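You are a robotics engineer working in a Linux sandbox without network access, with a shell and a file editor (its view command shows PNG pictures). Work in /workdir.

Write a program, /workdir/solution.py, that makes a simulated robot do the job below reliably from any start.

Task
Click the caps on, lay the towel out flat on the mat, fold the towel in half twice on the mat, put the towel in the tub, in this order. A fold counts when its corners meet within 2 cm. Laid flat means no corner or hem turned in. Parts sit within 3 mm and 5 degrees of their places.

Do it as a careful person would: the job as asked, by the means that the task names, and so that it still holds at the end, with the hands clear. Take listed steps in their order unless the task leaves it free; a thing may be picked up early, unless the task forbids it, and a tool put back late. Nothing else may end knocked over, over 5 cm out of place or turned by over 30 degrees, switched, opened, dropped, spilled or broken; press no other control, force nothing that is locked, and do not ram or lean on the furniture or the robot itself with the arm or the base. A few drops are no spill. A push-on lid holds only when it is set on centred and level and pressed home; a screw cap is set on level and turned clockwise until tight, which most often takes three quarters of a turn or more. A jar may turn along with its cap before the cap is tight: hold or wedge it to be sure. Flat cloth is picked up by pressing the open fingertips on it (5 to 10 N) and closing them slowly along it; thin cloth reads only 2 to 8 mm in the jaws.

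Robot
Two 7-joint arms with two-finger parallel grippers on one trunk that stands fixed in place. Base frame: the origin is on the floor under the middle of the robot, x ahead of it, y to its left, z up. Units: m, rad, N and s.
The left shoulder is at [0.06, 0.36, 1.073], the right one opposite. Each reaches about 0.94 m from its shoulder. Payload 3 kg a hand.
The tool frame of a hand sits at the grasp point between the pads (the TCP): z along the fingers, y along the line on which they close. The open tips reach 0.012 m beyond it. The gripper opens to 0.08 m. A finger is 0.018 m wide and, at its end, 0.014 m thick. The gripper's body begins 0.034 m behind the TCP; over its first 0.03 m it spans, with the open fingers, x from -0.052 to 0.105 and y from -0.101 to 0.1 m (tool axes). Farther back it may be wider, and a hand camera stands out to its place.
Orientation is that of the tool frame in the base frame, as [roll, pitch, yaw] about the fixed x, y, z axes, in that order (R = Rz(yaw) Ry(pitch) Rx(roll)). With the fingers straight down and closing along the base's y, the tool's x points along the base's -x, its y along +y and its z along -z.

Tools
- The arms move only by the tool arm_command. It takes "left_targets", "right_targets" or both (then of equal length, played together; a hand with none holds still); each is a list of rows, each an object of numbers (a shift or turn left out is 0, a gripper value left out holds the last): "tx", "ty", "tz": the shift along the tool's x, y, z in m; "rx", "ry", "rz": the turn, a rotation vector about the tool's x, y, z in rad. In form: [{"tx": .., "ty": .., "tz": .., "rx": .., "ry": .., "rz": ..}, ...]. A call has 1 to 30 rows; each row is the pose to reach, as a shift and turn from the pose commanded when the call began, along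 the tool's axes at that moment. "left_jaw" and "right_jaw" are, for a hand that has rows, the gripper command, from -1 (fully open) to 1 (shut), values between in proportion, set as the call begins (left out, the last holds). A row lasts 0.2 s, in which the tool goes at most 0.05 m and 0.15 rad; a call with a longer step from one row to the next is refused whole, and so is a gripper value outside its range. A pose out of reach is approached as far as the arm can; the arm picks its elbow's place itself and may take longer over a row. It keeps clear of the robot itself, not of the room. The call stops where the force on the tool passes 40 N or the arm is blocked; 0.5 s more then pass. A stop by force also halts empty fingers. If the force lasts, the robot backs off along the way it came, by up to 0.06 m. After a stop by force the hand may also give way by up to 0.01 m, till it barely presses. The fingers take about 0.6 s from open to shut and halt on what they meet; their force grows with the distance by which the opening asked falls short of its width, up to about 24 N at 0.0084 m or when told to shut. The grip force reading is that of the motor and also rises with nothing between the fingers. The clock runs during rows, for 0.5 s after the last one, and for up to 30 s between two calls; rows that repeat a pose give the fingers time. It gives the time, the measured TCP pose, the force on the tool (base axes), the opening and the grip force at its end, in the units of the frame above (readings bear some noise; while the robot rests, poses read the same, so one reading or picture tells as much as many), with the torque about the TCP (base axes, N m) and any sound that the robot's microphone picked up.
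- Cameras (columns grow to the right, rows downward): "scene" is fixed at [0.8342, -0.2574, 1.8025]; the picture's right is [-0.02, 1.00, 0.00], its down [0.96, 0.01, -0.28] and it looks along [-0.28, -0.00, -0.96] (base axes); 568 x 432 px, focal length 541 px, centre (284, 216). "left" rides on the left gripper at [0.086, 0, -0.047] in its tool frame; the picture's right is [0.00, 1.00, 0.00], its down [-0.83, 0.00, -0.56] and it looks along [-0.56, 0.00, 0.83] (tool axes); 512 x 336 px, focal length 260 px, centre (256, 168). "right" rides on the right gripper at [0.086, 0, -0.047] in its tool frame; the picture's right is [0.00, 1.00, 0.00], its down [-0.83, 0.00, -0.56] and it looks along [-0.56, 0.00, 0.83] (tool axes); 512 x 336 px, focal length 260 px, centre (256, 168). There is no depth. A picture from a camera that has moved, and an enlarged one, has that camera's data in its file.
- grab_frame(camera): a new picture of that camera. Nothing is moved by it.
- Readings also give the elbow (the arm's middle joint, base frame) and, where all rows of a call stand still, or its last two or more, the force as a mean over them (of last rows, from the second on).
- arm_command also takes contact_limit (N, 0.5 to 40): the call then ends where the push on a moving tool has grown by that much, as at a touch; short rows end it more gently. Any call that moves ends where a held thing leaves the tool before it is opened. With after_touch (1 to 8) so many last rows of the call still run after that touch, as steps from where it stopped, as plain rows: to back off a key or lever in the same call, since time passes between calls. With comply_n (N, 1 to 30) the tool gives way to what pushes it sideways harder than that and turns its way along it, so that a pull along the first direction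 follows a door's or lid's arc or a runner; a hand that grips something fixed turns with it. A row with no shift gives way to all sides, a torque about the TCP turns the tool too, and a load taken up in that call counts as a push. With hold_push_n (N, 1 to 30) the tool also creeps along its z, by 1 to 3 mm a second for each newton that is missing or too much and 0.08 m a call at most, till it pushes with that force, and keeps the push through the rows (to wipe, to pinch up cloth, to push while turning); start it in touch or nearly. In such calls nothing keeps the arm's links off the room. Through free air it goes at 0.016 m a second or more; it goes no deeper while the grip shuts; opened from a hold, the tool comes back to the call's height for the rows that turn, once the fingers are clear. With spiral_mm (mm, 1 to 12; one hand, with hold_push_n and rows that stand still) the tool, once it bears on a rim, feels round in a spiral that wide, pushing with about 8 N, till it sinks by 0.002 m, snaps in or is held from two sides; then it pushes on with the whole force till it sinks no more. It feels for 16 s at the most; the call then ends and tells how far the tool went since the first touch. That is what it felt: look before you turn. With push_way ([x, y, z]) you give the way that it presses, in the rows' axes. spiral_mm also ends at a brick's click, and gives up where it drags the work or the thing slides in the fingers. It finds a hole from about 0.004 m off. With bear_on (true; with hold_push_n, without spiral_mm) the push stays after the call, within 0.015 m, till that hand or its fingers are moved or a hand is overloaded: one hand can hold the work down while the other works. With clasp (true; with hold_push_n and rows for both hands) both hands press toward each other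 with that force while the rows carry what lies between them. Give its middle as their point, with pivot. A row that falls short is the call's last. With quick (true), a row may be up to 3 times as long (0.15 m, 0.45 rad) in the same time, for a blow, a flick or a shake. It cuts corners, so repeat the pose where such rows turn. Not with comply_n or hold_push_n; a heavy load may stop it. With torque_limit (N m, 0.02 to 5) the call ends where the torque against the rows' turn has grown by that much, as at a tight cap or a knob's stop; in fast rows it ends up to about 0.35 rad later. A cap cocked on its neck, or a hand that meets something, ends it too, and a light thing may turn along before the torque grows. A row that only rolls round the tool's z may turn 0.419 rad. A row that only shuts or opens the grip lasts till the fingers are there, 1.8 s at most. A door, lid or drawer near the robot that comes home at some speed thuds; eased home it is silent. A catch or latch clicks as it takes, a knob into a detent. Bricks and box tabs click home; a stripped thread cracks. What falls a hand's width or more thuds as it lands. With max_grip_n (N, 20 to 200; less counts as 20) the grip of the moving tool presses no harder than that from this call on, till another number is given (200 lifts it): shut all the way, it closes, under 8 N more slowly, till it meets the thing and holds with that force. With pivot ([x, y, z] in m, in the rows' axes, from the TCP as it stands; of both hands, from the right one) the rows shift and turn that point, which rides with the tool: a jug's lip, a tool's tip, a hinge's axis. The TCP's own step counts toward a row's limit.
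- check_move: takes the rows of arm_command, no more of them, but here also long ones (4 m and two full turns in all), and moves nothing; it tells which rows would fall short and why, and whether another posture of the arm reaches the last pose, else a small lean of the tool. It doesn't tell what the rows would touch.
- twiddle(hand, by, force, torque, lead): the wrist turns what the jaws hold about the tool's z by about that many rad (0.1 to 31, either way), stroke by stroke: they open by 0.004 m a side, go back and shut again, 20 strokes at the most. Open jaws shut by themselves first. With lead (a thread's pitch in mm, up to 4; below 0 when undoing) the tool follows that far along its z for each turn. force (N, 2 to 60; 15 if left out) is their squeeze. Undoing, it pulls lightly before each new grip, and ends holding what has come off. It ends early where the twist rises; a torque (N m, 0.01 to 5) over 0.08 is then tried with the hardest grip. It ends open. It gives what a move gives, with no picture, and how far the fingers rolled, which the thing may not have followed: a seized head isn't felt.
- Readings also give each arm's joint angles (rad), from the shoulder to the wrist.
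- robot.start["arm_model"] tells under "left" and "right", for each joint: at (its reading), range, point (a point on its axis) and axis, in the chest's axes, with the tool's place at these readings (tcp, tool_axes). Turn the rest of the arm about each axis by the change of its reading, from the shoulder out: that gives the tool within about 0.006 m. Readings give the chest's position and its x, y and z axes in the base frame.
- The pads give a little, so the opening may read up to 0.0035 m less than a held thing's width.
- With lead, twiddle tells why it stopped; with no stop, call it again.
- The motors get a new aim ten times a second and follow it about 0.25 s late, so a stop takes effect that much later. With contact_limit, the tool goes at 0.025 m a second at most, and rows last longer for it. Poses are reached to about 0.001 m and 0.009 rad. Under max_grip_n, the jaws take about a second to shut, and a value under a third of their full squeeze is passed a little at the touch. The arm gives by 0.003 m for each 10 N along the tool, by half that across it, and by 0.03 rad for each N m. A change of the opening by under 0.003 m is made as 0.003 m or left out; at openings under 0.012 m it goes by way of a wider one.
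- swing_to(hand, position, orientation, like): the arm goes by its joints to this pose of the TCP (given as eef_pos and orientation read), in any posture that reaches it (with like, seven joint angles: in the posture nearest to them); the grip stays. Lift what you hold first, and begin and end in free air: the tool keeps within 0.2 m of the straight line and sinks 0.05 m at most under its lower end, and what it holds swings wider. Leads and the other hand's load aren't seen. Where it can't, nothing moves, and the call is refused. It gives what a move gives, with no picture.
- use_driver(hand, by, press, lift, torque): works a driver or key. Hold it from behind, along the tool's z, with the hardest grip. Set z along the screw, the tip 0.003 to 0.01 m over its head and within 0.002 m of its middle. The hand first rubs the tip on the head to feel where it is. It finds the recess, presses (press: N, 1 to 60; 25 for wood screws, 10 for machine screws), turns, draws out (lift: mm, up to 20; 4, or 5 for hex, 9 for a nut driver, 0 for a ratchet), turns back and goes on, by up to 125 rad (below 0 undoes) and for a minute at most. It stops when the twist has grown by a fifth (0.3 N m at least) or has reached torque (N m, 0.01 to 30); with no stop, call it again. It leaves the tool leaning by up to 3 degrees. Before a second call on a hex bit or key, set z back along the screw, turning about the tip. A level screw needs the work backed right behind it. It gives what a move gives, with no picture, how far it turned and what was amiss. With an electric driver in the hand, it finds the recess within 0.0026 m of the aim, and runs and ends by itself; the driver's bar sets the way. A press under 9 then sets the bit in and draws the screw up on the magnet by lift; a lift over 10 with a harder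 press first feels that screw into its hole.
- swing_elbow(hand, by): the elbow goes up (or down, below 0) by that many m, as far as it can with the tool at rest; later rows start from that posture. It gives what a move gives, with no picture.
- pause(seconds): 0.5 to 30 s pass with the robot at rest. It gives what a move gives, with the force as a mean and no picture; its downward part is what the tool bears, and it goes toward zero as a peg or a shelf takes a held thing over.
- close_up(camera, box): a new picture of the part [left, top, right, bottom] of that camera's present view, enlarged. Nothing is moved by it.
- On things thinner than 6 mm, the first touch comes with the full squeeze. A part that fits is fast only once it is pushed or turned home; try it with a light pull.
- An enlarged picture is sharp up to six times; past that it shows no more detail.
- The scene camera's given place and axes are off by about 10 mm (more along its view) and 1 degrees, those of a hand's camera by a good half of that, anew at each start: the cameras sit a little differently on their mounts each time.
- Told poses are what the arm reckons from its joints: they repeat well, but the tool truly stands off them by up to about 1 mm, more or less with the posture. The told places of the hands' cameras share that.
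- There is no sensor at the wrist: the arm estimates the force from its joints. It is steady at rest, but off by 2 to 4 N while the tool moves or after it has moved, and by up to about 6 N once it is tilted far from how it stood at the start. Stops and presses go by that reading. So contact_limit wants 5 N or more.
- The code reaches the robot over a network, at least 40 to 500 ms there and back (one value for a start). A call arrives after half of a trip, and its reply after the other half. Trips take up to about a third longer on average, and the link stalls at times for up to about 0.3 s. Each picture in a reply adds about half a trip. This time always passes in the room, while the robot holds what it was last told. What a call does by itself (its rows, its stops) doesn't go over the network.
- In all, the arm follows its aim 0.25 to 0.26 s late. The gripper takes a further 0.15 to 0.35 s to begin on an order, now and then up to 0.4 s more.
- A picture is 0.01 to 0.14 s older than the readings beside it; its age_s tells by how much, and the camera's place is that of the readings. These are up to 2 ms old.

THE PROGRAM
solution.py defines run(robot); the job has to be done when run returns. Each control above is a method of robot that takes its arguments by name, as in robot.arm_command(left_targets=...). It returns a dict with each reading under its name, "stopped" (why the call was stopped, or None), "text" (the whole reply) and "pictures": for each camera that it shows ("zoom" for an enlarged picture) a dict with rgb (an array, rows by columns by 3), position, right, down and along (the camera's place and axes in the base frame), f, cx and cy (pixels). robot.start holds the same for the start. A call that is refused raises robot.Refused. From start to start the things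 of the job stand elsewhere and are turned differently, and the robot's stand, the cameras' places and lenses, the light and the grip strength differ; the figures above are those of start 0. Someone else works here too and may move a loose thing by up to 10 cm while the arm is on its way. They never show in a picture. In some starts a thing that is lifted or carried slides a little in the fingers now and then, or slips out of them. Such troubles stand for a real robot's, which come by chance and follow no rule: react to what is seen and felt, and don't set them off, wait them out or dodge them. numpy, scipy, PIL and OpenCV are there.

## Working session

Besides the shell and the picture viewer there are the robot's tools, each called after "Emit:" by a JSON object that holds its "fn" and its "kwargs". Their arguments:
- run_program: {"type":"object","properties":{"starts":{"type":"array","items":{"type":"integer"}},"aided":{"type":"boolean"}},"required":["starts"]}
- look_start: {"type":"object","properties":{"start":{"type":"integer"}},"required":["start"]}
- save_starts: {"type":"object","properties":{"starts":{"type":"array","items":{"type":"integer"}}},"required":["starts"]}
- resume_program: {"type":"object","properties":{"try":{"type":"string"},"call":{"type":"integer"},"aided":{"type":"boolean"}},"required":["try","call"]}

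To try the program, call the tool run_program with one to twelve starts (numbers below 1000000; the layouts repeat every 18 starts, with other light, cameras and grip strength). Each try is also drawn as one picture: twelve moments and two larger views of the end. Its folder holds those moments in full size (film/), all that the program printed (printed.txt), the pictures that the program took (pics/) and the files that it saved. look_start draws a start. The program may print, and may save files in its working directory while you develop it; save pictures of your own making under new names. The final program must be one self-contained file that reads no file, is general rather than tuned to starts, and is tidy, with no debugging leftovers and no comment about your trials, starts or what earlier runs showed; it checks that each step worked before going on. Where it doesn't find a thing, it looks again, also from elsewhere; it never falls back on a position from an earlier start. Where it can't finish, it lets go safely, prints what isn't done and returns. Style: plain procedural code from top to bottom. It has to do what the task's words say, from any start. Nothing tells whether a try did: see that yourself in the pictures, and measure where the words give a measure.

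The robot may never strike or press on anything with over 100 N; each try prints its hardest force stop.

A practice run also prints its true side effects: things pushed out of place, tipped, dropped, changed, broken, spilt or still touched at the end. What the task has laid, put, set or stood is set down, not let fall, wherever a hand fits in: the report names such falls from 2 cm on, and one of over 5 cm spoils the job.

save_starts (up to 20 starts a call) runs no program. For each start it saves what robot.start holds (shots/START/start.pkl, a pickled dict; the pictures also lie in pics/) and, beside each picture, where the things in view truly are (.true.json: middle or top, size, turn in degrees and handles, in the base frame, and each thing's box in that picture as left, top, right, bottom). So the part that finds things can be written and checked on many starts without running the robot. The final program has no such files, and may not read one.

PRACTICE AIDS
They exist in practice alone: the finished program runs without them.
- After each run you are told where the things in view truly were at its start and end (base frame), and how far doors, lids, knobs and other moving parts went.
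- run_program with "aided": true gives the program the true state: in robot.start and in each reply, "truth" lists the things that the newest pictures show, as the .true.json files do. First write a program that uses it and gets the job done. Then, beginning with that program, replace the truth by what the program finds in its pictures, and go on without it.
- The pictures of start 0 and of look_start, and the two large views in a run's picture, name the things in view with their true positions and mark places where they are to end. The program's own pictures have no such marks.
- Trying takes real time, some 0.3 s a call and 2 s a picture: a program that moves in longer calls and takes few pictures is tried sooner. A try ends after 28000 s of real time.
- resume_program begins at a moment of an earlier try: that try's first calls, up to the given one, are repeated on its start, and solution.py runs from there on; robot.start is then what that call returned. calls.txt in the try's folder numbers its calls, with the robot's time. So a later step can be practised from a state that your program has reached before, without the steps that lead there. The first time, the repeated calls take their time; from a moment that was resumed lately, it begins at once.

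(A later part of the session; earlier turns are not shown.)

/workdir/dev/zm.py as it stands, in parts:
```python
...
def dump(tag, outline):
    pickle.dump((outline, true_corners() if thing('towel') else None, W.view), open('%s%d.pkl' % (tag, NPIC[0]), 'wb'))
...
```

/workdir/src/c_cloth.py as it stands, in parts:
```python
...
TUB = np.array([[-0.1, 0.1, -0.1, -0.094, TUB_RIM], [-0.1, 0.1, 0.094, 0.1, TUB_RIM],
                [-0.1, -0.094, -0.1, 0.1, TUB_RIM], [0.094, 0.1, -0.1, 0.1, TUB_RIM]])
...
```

```bash
cd /workdir && cat dev/cm.py dev/mont.py; ls runs/092_start12/ | tr '\n' ' '; ls runs/092_start10/ | tr '\n' ' '; ls runs/092_start0/ | tr '\n' ' '; ls -l --time-style=full-iso runs/092_start51/pics | awk '{print $7,$9}' | sed -n '2p;$p'; ls -l --time-style=full-iso runs/092_start51/s*.jpg | awk '{print $7,$9}' | sed -n '1p;$p'
```

```text
import sys,cv2,numpy as np
# cm.py cols files... : crop of the mat from the top views
cols=int(sys.argv[1]); T=[]
for f in sys.argv[2:]:
    im=cv2.imread(f)[40:480,340:780]
    im=cv2.resize(im,(400,400),interpolation=cv2.INTER_AREA); cv2.putText(im,f.split('start')[1][:-4],(3,14),0,0.45,(0,255,255),1); T.append(im)
while len(T)%cols: T.append(np.zeros_like(T[0]))
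cv2.imwrite('pics/m.png',np.vstack([np.hstack(T[i:i+cols]) for i in range(0,len(T),cols)]))
import sys, glob
from PIL import Image, ImageDraw
def mont(files,out,cols=3,scale=1.0):
    ims=[Image.open(f).convert('RGB') for f in files]
    if scale > 10:   # fit every picture into a cell this wide
        w=int(scale); h=int(scale*0.655); ims=[i.resize((int(i.width*min(w/i.width,h/i.height)),int(i.height*min(w/i.width,h/i.height))),Image.LANCZOS) for i in ims]
    else:
        w=int(max(i.width for i in ims)*scale); h=int(max(i.height for i in ims)*scale); ims=[i.resize((int(i.width*scale),int(i.height*scale)),Image.LANCZOS) for i in ims]
    rows=(len(ims)+cols-1)//cols
    M=Image.new('RGB',(w*cols,h*rows))
    for k,(i,f) in enumerate(zip(ims,files)):
        d=ImageDraw.Draw(i); t='/'.join(f.split('/')[-3:]).replace('pics/','').replace('runs/','').replace('_start','/').replace('.jpg','')
        d.rectangle([0,0,6*len(t)+4,12],fill=(0,0,0)); d.text((2,0),t,fill=(255,255,0))
        M.paste(i,(w*(k%cols),h*(k//cols)))
    M.save(out)
if __name__=='__main__':
    cols=int(sys.argv[1]); scale=float(sys.argv[2])
    mont(sys.argv[3:],'/workdir/pics/m.png',cols,scale)
FOLD211.pkl calls.txt film film.png hem10.pkl hem8.pkl hem9.pkl log.jsonl notes.txt pics printed.txt s01_one.jpg s02_two.jpg s03_two.jpg s04_flat.jpg s05_flat.jpg s06_flat.jpg s07_strip.jpg s08_hem.jpg s09_hem.jpg s10_hem.jpg s11_packet.jpg s12_one.jpg s13_one.jpg s14_two.jpg s15_apex.jpg s16_two.jpg s17_two.jpg s18_flat.jpg s19_two.jpg s20_two.jpg s21_two.jpg s22_one.jpg s23_letgo.jpg s24_one.jpg solution.py state.pkl strip7.pkl FOLD212.pkl calls.txt film film.png hem10.pkl hem11.pkl hem8.pkl hem9.pkl log.jsonl notes.txt pics printed.txt s01_one.jpg s02_two.jpg s03_two.jpg s04_flat.jpg s05_flat.jpg s06_flat.jpg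 s07_strip.jpg s08_hem.jpg s09_hem.jpg s10_hem.jpg s11_hem.jpg s12_packet.jpg s13_one.jpg s14_one.jpg s15_two.jpg s16_apex.jpg s17_two.jpg s18_two.jpg s19_two.jpg s20_unroll.jpg s21_drawout.jpg s22_unroll.jpg s23_drawout.jpg s24_flat.jpg s25_flat.jpg s26_unroll.jpg s27_drawout.jpg s28_flat.jpg solution.py state.pkl strip7.pkl FOLD210.pkl calls.txt film film.png hem8.pkl hem9.pkl log.jsonl notes.txt pics printed.txt s01_one.jpg s02_two.jpg s03_two.jpg s04_flat.jpg s05_flat.jpg s06_flat.jpg s07_strip.jpg s08_hem.jpg s09_hem.jpg s10_packet.jpg s11_one.jpg s12_one.jpg s13_two.jpg s14_apex.jpg s15_letgo.jpg s16_one.jpg s17_one.jpg s18_two.jpg s19_letgo.jpg s20_two.jpg s21_flat.jpg s22_flat.jpg s23_unroll.jpg s24_drawout.jpg s25_flat.jpg s26_unroll.jpg s27_drawout.jpg s28_flat.jpg s29_flat.jpg solution.py state.pkl strip7.pkl 00:00:00.000000000 000_left.json
00:00:00.000000000 422_left.png
08:07:53.509145188 runs/092_start51/s01_one.jpg
08:29:47.591287853 runs/092_start51/s18_tub.jpg
```

```bash
cd /workdir && for d in runs/092_*; do echo "$d $(stat -c %y $d/state.pkl | cut -c12-19) $(tail -1 $d/notes.txt | cut -c1-30)"; done; head -12 runs/092_start2/calls.txt | cut -c1-160; python3 dev/cm.py 4 runs/092_start12/s1[789]_*.jpg runs/092_start12/s2[012]_*.jpg runs/092_start10/s1[89]_*.jpg runs/092_start10/s2[0-3]_*.jpg runs/092_start0/s2[1369]_*.jpg
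```

```text
runs/092_start0 08:42:36 [540 998s] UNFINISHED cap
runs/092_start10 08:41:18 [516 999s] UNFINISHED cap
runs/092_start11 08:42:12 [606 997s] UNFINISHED cap
runs/092_start12 08:42:13 [499 995s] UNFINISHED cap
runs/092_start13 08:45:49 [581 984s] UNFINISHED cap
runs/092_start14 08:40:58 [464 999s] UNFINISHED cap
runs/092_start17 08:41:33 [493 998s] UNFINISHED cap
runs/092_start2 08:39:22 [585 999s] UNFINISHED cap
runs/092_start39 08:23:59 [288 497s] END MAX22 -157,250,
runs/092_start43 08:22:38 [263 445s] END MAX24 -161,252,
runs/092_start5 08:43:05 [557 999s] UNFINISHED cap
runs/092_start51 08:29:49 [374 691s] END MAX21 -172,268,
1 4.1 s swing_to
2 4.2 s grab_frame
3 5.3 s swing_to
4 8.8 s swing_to
5 9.7 s arm_command
6 9.8 s grab_frame
7 10.9 s swing_to
8 11.8 s arm_command
9 11.9 s grab_frame
10 13.0 s swing_to
11 13.8 s arm_command
12 14.0 s grab_frame
```

View /workdir/pics/m.png

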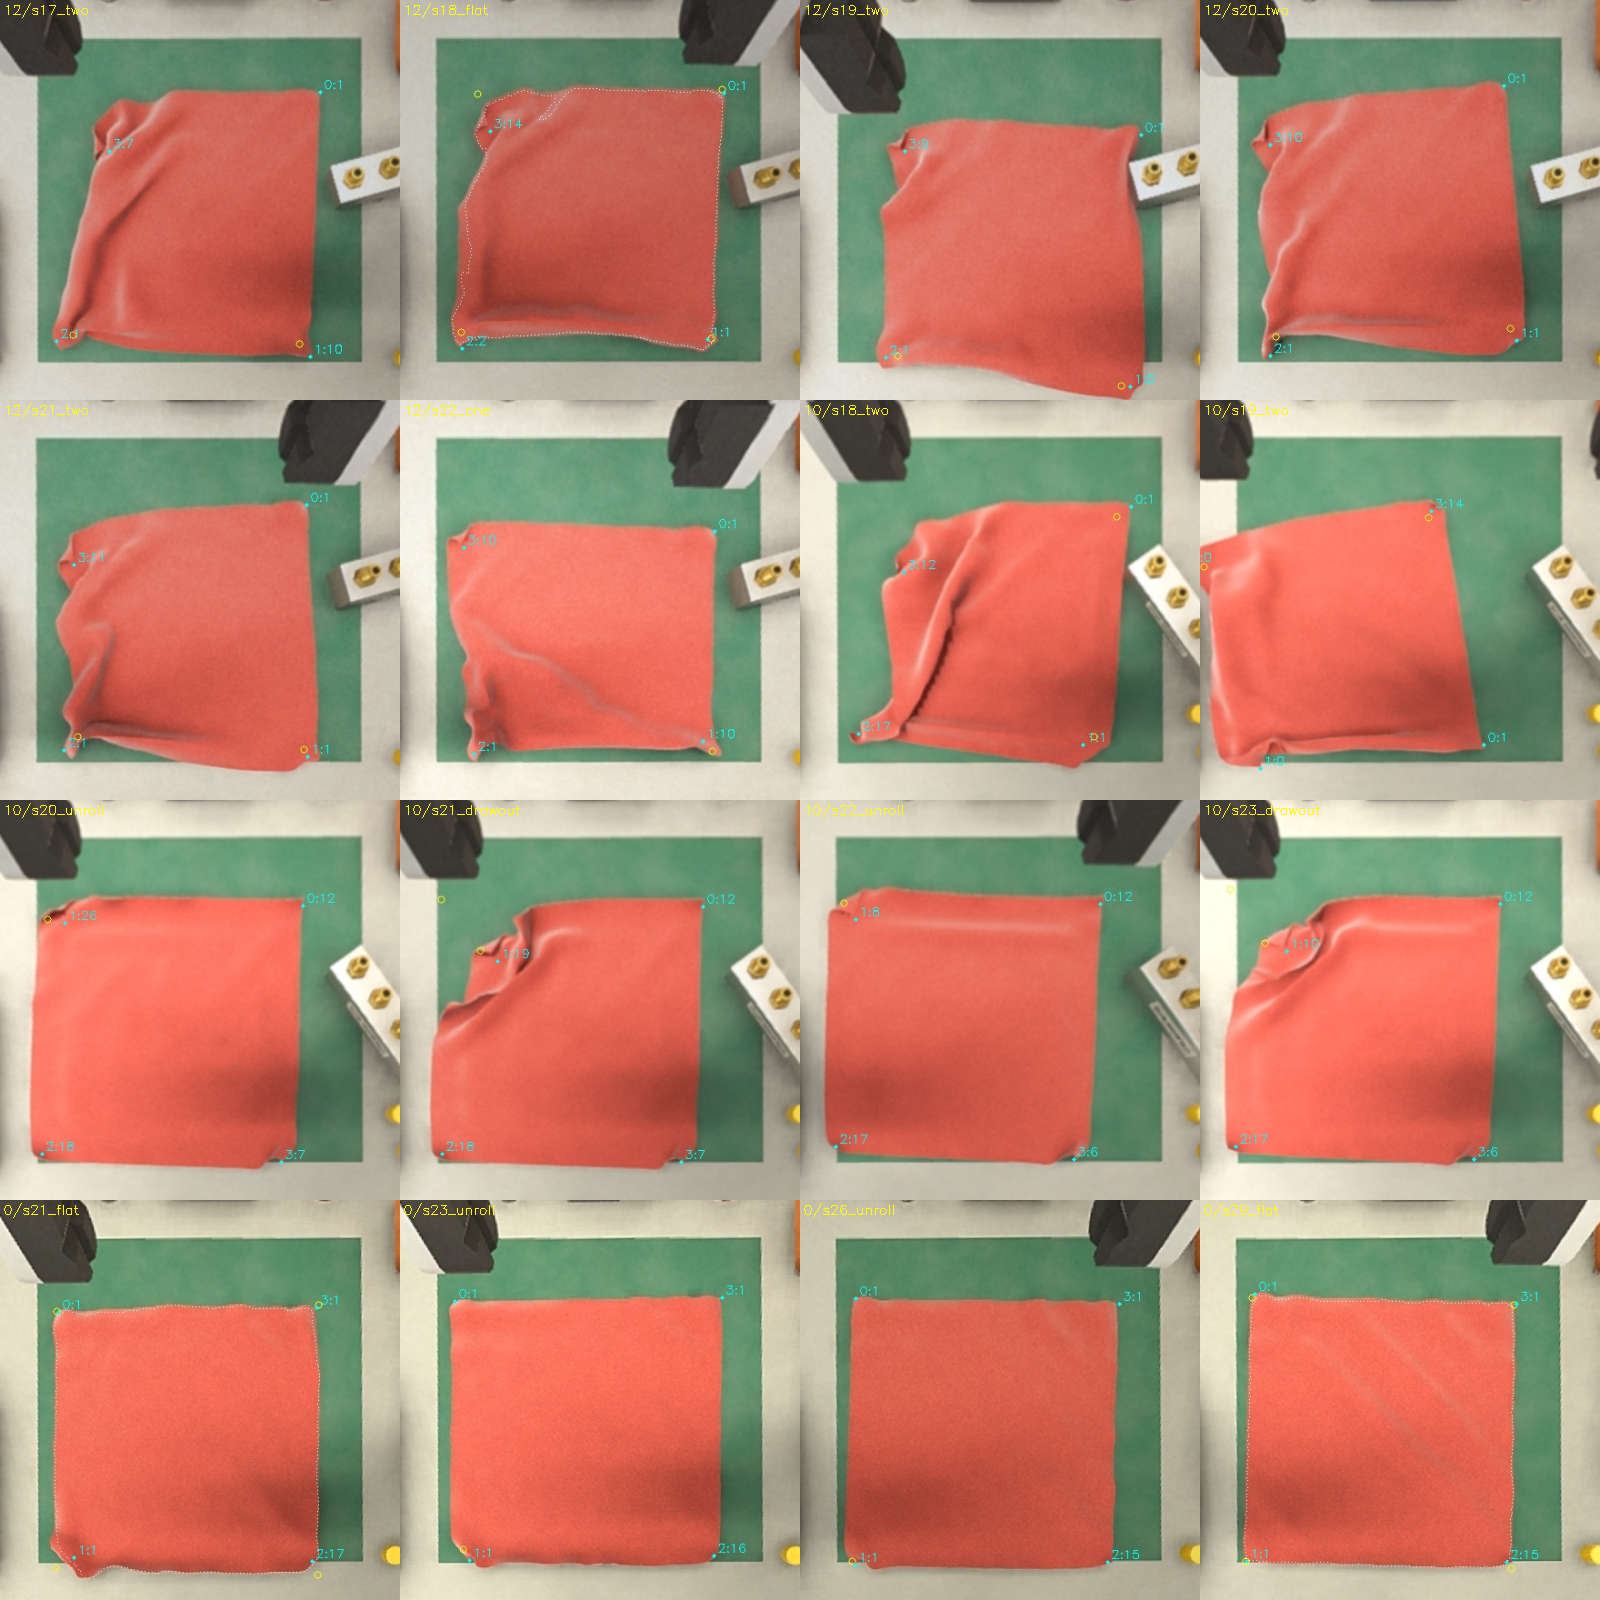

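```bash
cd /workdir && cat > dev/t50.py <<'EOF'
import glob, re, numpy as np, itertools
np.set_printoptions(precision=1, suppress=True, linewidth=200)
def corners(s): return np.array([[int(v) for v in c.split(',')] for c in re.findall(r'-?\d+,-?\d+,-?\d+', s)], float)
def span(C, k=3): return max(np.linalg.norm((a - b)[:k]) for a, b in itertools.combinations(C, 2))
R = []
for d in sorted(glob.glob('runs/08[5-9]_*') + glob.glob('runs/09*_*')):
    cur = None; rnd = 0
    for l in open(d + '/notes.txt'):
        l = l.split('] ', 1)[-1]
        if l.startswith('true FLAT') and 'None' not in l:
            C = corners(l); m = C.mean(0); key = [(c[0] > m[0], c[1] > m[1]) for c in C]
            try: order = [key.index(k) for k in ((True, False), (False, False), (False, True), (True, True))]
            except ValueError: cur = None; continue
            cur = dict(run=d[5:], order=order, flat=C[order], b=[], rnd=rnd); R.append(cur)
        elif cur is None: continue
        elif l.startswith('FAILED'): rnd += 1
        elif l.startswith('PACKET'): cur['size'] = [float(v) for v in l.split()[1:]]
        elif l.startswith('hems ') and 'MAX' not in l and 'unseen' not in l: cur['b'].append(round(1000 * float(l.split()[2])))
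        elif re.match(r'(FOLD1|FOLD2|TUB|TRIAL|scooped|laidB) MAX', l): cur.setdefault(l.split()[0], corners(l)[cur['order']])
import pickle; pickle.dump(R, open('/tmp/R.pkl', 'wb'))
F = [r for r in R if 'FOLD2' in r]
for r in sorted(F, key=lambda r: r['size'][1]):
    C = r['FOLD2']; print(r['run'].ljust(12), r['rnd'], '%.1f %.1f %.3f' % (r['size'][0] * 1000, r['size'][1] * 1000, r['size'][2]), '3D %d 2D %d' % (span(C), span(C, 2)), 'flatz', r['flat'][:, 2].astype(int), 'x', (C[:, 0] - C[:, 0].mean()).round().astype(int), 'y', (C[:, 1] - C[:, 1].mean()).round().astype(int), 'z', C[:, 2].astype(int), r['b'])
G = np.array([r['FOLD2'] - r['FOLD2'].mean(0) for r in F if span(r['FOLD2']) < 35])
print(len(G), 'median\n', np.median(G, 0), '\nsd\n', G.std(0))
for sh in range(-2, 7):
    s = np.array([span(g + np.outer([1, 1, -1, -1], [0, sh, 0])) for g in G]); print(sh, 'median %.1f  <=20: %.2f <=18: %.2f' % (np.median(s), np.mean(s <= 20), np.mean(s <= 18)))
EOF
python3 dev/t50.py
```

```text
Traceback (most recent call last):
  File "/workdir/dev/t50.py", line 8, in <module>
    for l in open(d + '/notes.txt'):
             ~~~~^^^^^^^^^^^^^^^^^^
FileNotFoundError: [Errno 2] No such file or directory: 'runs/087_start15/notes.txt'
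```

```bash
cd /workdir && sed -i "s#for d in sorted(glob.glob('runs/08\[5-9\]_\*') + glob.glob('runs/09\*_\*')):#for d in [f[:-10] for f in sorted(glob.glob('runs/08[5-9]_*/notes.txt') + glob.glob('runs/09*_*/notes.txt'))]:#" dev/t50.py && python3 dev/t50.py
```

```text
086_start11  0 148.0 149.0 0.950 3D 14 2D 14 flatz [3 2 2 3] x [ 0  4 -2 -3] y [-5 -2  9 -1] z [6 8 4 6] [0, 9]
092_start0   0 148.5 149.3 0.952 3D 12 2D 12 flatz [2 2 2 5] x [-2  0  0  3] y [-4 -4  8  0] z [5 9 3 4] [0, 10]
090_start1   0 147.0 150.0 0.960 3D 19 2D 12 flatz [ 2 14  2  2] x [-3  6 -1 -3] y [-5 -1  7  0] z [ 5 18  2  4] [0, 10]
092_start39  0 149.8 150.1 0.939 3D 20 2D 18 flatz [2 2 2 2] x [10  3 -7 -6] y [ 6 -7  6 -4] z [12  9  3  3] [0, 10]
089_start109 0 149.1 150.3 0.951 3D 16 2D 14 flatz [ 2  7  2 11] x [-2  4 -2  0] y [-6 -4  8  2] z [ 6 13  3  5] [0, 11]
092_start11  1 148.0 150.9 0.956 3D 14 2D 13 flatz [ 4  2 10 14] x [-5  3 -1  4] y [-5  2  8 -5] z [8 8 2 5] [0, 11]
086_start14  0 149.0 151.0 0.965 3D 14 2D 13 flatz [2 4 2 2] x [-2  1 -1  1] y [-4 -4  8  0] z [ 5 10  3  4] [0, 10]
089_start113 0 147.0 151.0 0.965 3D 11 2D 10 flatz [4 2 2 2] x [-4  4  0  0] y [-3 -2  6  0] z [6 8 2 3] [0, 11]
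090_start0   0 149.8 151.0 0.953 3D 15 2D 15 flatz [4 2 2 2] x [-4  3  3 -2] y [-4 -4 10  0] z [2 6 2 2] [0, 0, 14]
090_start10  0 150.0 151.0 0.942 3D 14 2D 14 flatz [4 2 2 3] x [ 1  0 -1  1] y [-6 -4  8  0] z [4 8 2 3] [0, 8]
091_start9   0 150.0 151.0 0.945 3D 16 2D 12 flatz [2 2 2 2] x [-2  0  3  0] y [-2 -5  7 -1] z [12 13  2  2] [0, 6, 11]
092_start17  0 150.0 151.0 0.958 3D 13 2D 12 flatz [5 5 2 2] x [-4  2  4 -2] y [-4 -2  6  0] z [ 5 12  2  3] [0, 10]
092_start51  0 151.0 151.0 0.951 3D 18 2D 13 flatz [11  7  2  2] x [-3  1  2  1] y [-4 -3  8 -1] z [ 2 18  3  3] [0, 10]
086_start17  0 148.1 151.2 0.962 3D 13 2D 12 flatz [4 3 2 2] x [ 0 -1 -2  2] y [-4 -4  8  1] z [2 9 2 2] [0, 10]
086_start8   0 149.7 151.5 0.939 3D 12 2D 12 flatz [3 4 2 2] x [-3  3 -1  1] y [-4 -2  8 -1] z [ 5 10  3  4] [0, 10]
091_start0   0 148.8 151.6 0.947 3D 47 2D 46 flatz [2 3 2 2] x [-10  -5  13   3] y [-11 -13  29  -6] z [ 2  7 15  2] [0, 9]
090_start5   0 149.0 151.8 0.938 3D 17 2D 16 flatz [3 2 2 2] x [-1  4 -1 -2] y [-6 -6 10  1] z [4 8 2 4] [0, 10]
086_start13  0 148.0 152.0 0.963 3D 15 2D 13 flatz [4 2 4 9] x [ 2  1 -1 -1] y [-5 -4  8  2] z [ 7 11  2  7] [0, 10]
089_start110 0 149.0 152.0 0.955 3D 15 2D 13 flatz [9 8 2 2] x [-4  2  3 -2] y [-6 -3  6  3] z [ 5 15  2  4] [0, 7, 12]
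090_start14  0 149.0 152.0 0.951 3D 16 2D 16 flatz [3 2 2 2] x [-3  2  4 -4] y [-6 -4 10  0] z [4 8 2 3] [0, 9]
090_start6   0 152.0 152.0 0.940 3D 15 2D 15 flatz [2 2 2 2] x [-4 -5  1  7] y [-5 -3 10 -2] z [2 9 2 3] [0, 0, 10]
090_start11  0 150.7 152.1 0.943 3D 16 2D 16 flatz [4 2 2 5] x [-5  4  6 -5] y [-4 -2  8 -1] z [4 6 2 3] [0, 8, 11]
092_start11  0 149.9 152.2 0.948 3D 15 2D 15 flatz [3 3 2 5] x [-4  2  6 -4] y [-4 -3  8  0] z [ 4 11  2  3] [0, 9, 12]
091_start11  0 148.9 152.3 0.951 3D 18 2D 14 flatz [2 3 2 2] x [ 4  2 -2 -3] y [-4 -6  8  0] z [10 13  2  3] [0, 10]
089_start123 0 148.4 152.6 0.948 3D 20 2D 13 flatz [10 10  1  4] x [-2  0  4 -2] y [-4 -2  8  0] z [ 4 19  2  3] [0, 10]
092_start5   0 150.0 152.6 0.956 3D 15 2D 15 flatz [3 2 2 2] x [-4  2  2  2] y [-4 -4 10  0] z [4 9 2 3] [0, 10]
086_start15  0 148.6 152.7 0.951 3D 12 2D 10 flatz [4 2 2 2] x [ 0  0  2 -1] y [-4 -5  5  4] z [ 8 11  4  7] [0, 10]
091_start1   0 149.2 152.9 0.942 3D 13 2D 11 flatz [9 2 2 2] x [-2  0  2  0] y [-4 -4  7  1] z [ 4 10  2  4] [0, 10]
089_start108 0 153.0 153.0 0.947 3D 15 2D 15 flatz [3 4 2 2] x [-6  0  2  5] y [-6  0  8 -2] z [ 5 10  2  3] [0, 8]
089_start120 0 149.0 153.0 0.952 3D 14 2D 14 flatz [4 2 2 2] x [-4  2  4 -2] y [-4 -3  7  1] z [4 8 2 3] [0, 0, 14]
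092_start43  0 151.0 153.0 0.944 3D 22 2D 11 flatz [2 5 2 2] x [-5  2  0  2] y [-3 -2  7 -2] z [21 17  2  2] [0, 8, 10]
089_start124 0 150.5 153.8 0.943 3D 12 2D 10 flatz [3 5 2 3] x [-5  3  2  1] y [-4  0  4  1] z [ 4 12  2  4] [0, 9]
089_start118 0 149.0 154.0 0.946 3D 14 2D 14 flatz [4 2 3 2] x [-3 -1  2  3] y [-6  0  8 -2] z [3 6 2 2] [0, 9]
091_start2   0 149.4 154.5 0.947 3D 13 2D 13 flatz [3 2 5 2] x [-4  1  3  0] y [-5 -1  6  1] z [3 7 2 3] [0, 10]
092_start13  0 150.5 154.5 0.945 3D 16 2D 16 flatz [ 2  2  2 12] x [-6  2  3  0] y [-6 -2  8  1] z [2 7 2 4] [0, 13]
091_start17  0 150.4 154.6 0.956 3D 14 2D 14 flatz [5 2 2 2] x [-6  0  2  4] y [-4 -3  7  0] z [2 8 2 4] [0, 10]
092_start13  1 151.4 155.0 0.900 3D 23 2D 23 flatz [16  3  2  2] x [ 7  2 -6 -4] y [-10   7   9  -5] z [ 5 10  9  2] [0, 11]
090_start2   0 148.7 155.4 0.936 3D 15 2D 14 flatz [12  4  5  2] x [-6  5  2  0] y [-4 -4  8  0] z [ 3 11  2  4] [0, 0, 16]
089_start112 0 152.0 155.7 0.925 3D 16 2D 16 flatz [3 2 2 3] x [-4 -2  3  4] y [-4 -3 11 -4] z [2 8 2 2] [0, 0, 16]
091_start14  0 149.6 155.9 0.955 3D 16 2D 15 flatz [4 5 2 7] x [-6  2  2  4] y [-4 -4  9 -2] z [ 7 10  2  4] [0, 8]
092_start2   0 147.0 156.0 0.953 3D 31 2D 31 flatz [3 5 2 7] x [-8 -2 15 -5] y [-7 -7 14 -1] z [10 13  4  4] [0, 13]
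092_start14  0 148.2 156.4 0.939 3D 17 2D 17 flatz [ 4  2  2 10] x [ 3  7 -6 -4] y [-4 -4  7  0] z [7 7 6 8] [0, 10]
092_start12  0 151.0 157.0 0.927 3D 18 2D 18 flatz [2 2 2 5] x [-8 -6  4  9] y [-6 -3  8  1] z [2 9 2 3] [0, 8, 11]
091_start4   0 151.0 158.0 0.932 3D 20 2D 20 flatz [ 5  2  2 13] x [ 6 -3 -3  1] y [-8  5 10 -6] z [4 9 3 4] [0, 6, 6, 7]
090_start17  0 150.3 158.2 0.925 3D 19 2D 18 flatz [5 2 2 2] x [ 3 10 -4 -8] y [-5 -2  9 -1] z [ 4 10  2  3] [0, 10]
092_start10  0 148.0 159.0 0.935 3D 32 2D 21 flatz [ 4 20  2 12] x [-7  7  1  0] y [-8  8  6 -4] z [ 2 27  2  3] [0, 8, 5, 15]
086_start6   0 151.3 161.7 0.919 3D 29 2D 29 flatz [ 3 13  2  2] x [ 1 -3 -3  4] y [-14   6  16  -8] z [ 2 19  3  2] [0, 5, 10]
091_start8   0 151.0 162.1 0.893 3D 31 2D 30 flatz [3 3 6 2] x [  9  15 -11 -12] y [-6 -5 11  0] z [ 6 11  2  5] [0, 9]
091_start5   0 153.5 163.0 0.890 3D 27 2D 26 flatz [6 5 2 9] x [-6 -5  1  9] y [  7   4   5 -15] z [2 7 2 8] [0, 10]
091_start6   0 152.0 163.1 0.913 3D 29 2D 29 flatz [3 2 2 2] x [ 0 -7 -2  8] y [-12   7  17 -11] z [ 2 10  2  2] [0, 0, 8]
086_start0   0 154.8 169.7 0.877 3D 38 2D 38 flatz [4 2 2 4] x [ 11  18 -17 -12] y [-6 -4 11 -1] z [ 4 10  6  6] [0, 10]
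092_start17  1 185.3 189.5 0.735 3D 117 2D 117 flatz [ 3  2  2 15] x [  7 -40 -38  71] y [  4  12   8 -24] z [12  4  3  2] [0, 10]
49 median
 [[-3.2 -4.5 -0.5]
 [ 1.5 -3.   4.5]
 [ 1.2  7.8 -2.8]
 [ 0.  -0.5 -1.5]] 
sd
 [[4.1 3.1 2.6]
 [3.7 3.4 3.1]
 [4.  2.4 1.6]
 [4.1 3.4 1.9]]
-2 median 19.4  <=20: 0.59 <=18: 0.24
-1 median 17.7  <=20: 0.73 <=18: 0.55
0 median 16.1  <=20: 0.78 <=18: 0.67
1 median 14.8  <=20: 0.82 <=18: 0.73
2 median 13.7  <=20: 0.82 <=18: 0.78
3 median 12.9  <=20: 0.82 <=18: 0.76
4 median 12.8  <=20: 0.78 <=18: 0.76
5 median 13.1  <=20: 0.78 <=18: 0.76
6 median 13.6  <=20: 0.78 <=18: 0.67
```

```bash
cd /workdir && for s in 0 10 11 12 14 17 5 13; do echo "-- $s"; sed -n '/FAILED/,$p' runs/092_start$s/notes.txt | grep "pinch\|tail\|did\|hang \|SEEN" | head -13 | cut -c1-90 | cut -d']' -f2 | tr '\n' '|'; echo; ls runs/092_start$s | grep -A4 packet | grep jpg | head -5 | tr '\n' ' '; echo; done; python3 dev/mont.py 4 430 runs/092_start0/s1[234]_* runs/092_start0/s15_* runs/092_start10/s1[4567]_* runs/092_start12/s1[3456]_* $(ls runs/092_start11/s*.jpg | grep -A5 packet | sed -n 3,6p) $(ls runs/092_start17/s*.jpg | grep -A5 packet | sed -n 3,6p)
```

```text
-- 0
 pinch R [ 0. -4.| SEEN 0.330 [130.  97. 284. 325.| pinch R [-2.  0.| did one| tail 0.3657 5.247e-11 0.3626 1| pinch X [-13.   5.| hang 0.403| did tips| tail 0.3597 6.055e-11 0.3042 0| did None| SEEN 0.306 [321. 385.  99. 148.| pinch R [0. 0.| did one|
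s10_packet.jpg s11_one.jpg s12_one.jpg s13_two.jpg s14_apex.jpg 
-- 10
 pinch R [-2. -1.| SEEN 0.430 [357. 364. 102. 139.| pinch X [-0.  1.| did one| tail 0.3775 1.217e-05 0.3902 0| pinch X [-14.   5.| hang 0.405| did tips| tail 0.4057 8.786e-09 0.4368 2| did bared| tail 0.4051 1.867e-06 0.3988 1| pinch R [-3.  5.| hang 0.272|
s12_packet.jpg s13_one.jpg s14_one.jpg s15_two.jpg s16_apex.jpg 
-- 11
 pinch R [ 2. -1.| SEEN 0.503 [351. 237. 153. 214.| pinch X [ 0. -2.| did one| tail 0.3881 0.000606 0.3776 1| pinch X [-2. -1.| hang 0.404| did tips| tail 0.4061 1.022e-10 0.3663 2| did bared| tail 0.4059 4.606e-11 0.3628 2| pinch R [-3.  3.| hang 0.271|
s11_packet.jpg s12_one.jpg s13_one.jpg s14_two.jpg s15_apex.jpg 
-- 12
 pinch R [-2. -1.| SEEN 0.404 [147. 135. 258. 387.| pinch X [-1. -2.| did one| tail 0.3942 1.121e-05 0.3112 2| pinch X [1. 4.| hang 0.406| did tips| tail 0.3921 5.588e-13 0.3941 1| did bared| tail 0.3921 2.03e-12 0.3719 1| pinch X [-1.  1.| hang 0.276|
s11_packet.jpg s12_one.jpg s13_one.jpg s14_two.jpg s15_apex.jpg 
-- 14
 pinch R [ 0. -4.| pinch R [-3.  4.| SEEN 0.387 [277. 251. 142. 114.| pinch X [8. 1.| did one| tail 0.2741 6.115e-06 0.3089 1| did None| SEEN 0.328 [233. 269. 137. 132.| pinch X [0. 1.| did one| tail 0.3855 0.6496 0.4167 1| pinch X [-2.  8.| hang 0.407|
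s11_packet.jpg s12_one.jpg s13_one.jpg s14_letgo.jpg s15_one.jpg 
-- 17
 pinch R [ 3. -5.| SEEN 0.344 [334. 329. 106. 118.| pinch X [ 0. -3.| did one| tail 0.4013 0.5937 0.4418 1| pinch X [-1. -1.| hang 0.384| did tips| tail 0.3885 0.0002931 0.4571 2| did bared| tail 0.3886 0.0001743 0.4099 1| pinch X [1. 2.| hang 0.270|
s10_packet.jpg s11_one.jpg s12_one.jpg s13_two.jpg s14_apex.jpg 
-- 5
 pinch R [-2. -0.| SEEN 0.381 [308. 380.  86. 159.| pinch X [1. 1.| did one| tail 0.3763 0.192 0.397 0| hang 0.320| did aslant| tail 0.3782 0.4138 0.5534 1| did None| SEEN 0.554 [325. 135. 279. 330.| pinch X [-2.  2.| pinch X [-2.  2.| hang 0.280|
s10_packet.jpg s11_one.jpg s12_one.jpg s13_two.jpg s14_letgo.jpg 
-- 13
 pinch R [-1. -8.| SEEN 0.434 [270. 271. 123. 155.| pinch X [4. 1.| did one| tail 0.2809 3.588e-06 0.3305 1| did None| SEEN 0.336 [312. 265. 143. 149.| pinch X [0. 0.| pinch X [-1.  0.| pinch X [-5.  5.| did one| tail 0.3829 0.8624 0.5758 0| hang 0.320|
s12_packet.jpg s13_one.jpg s14_one.jpg s15_letgo.jpg s16_one.jpg 
```

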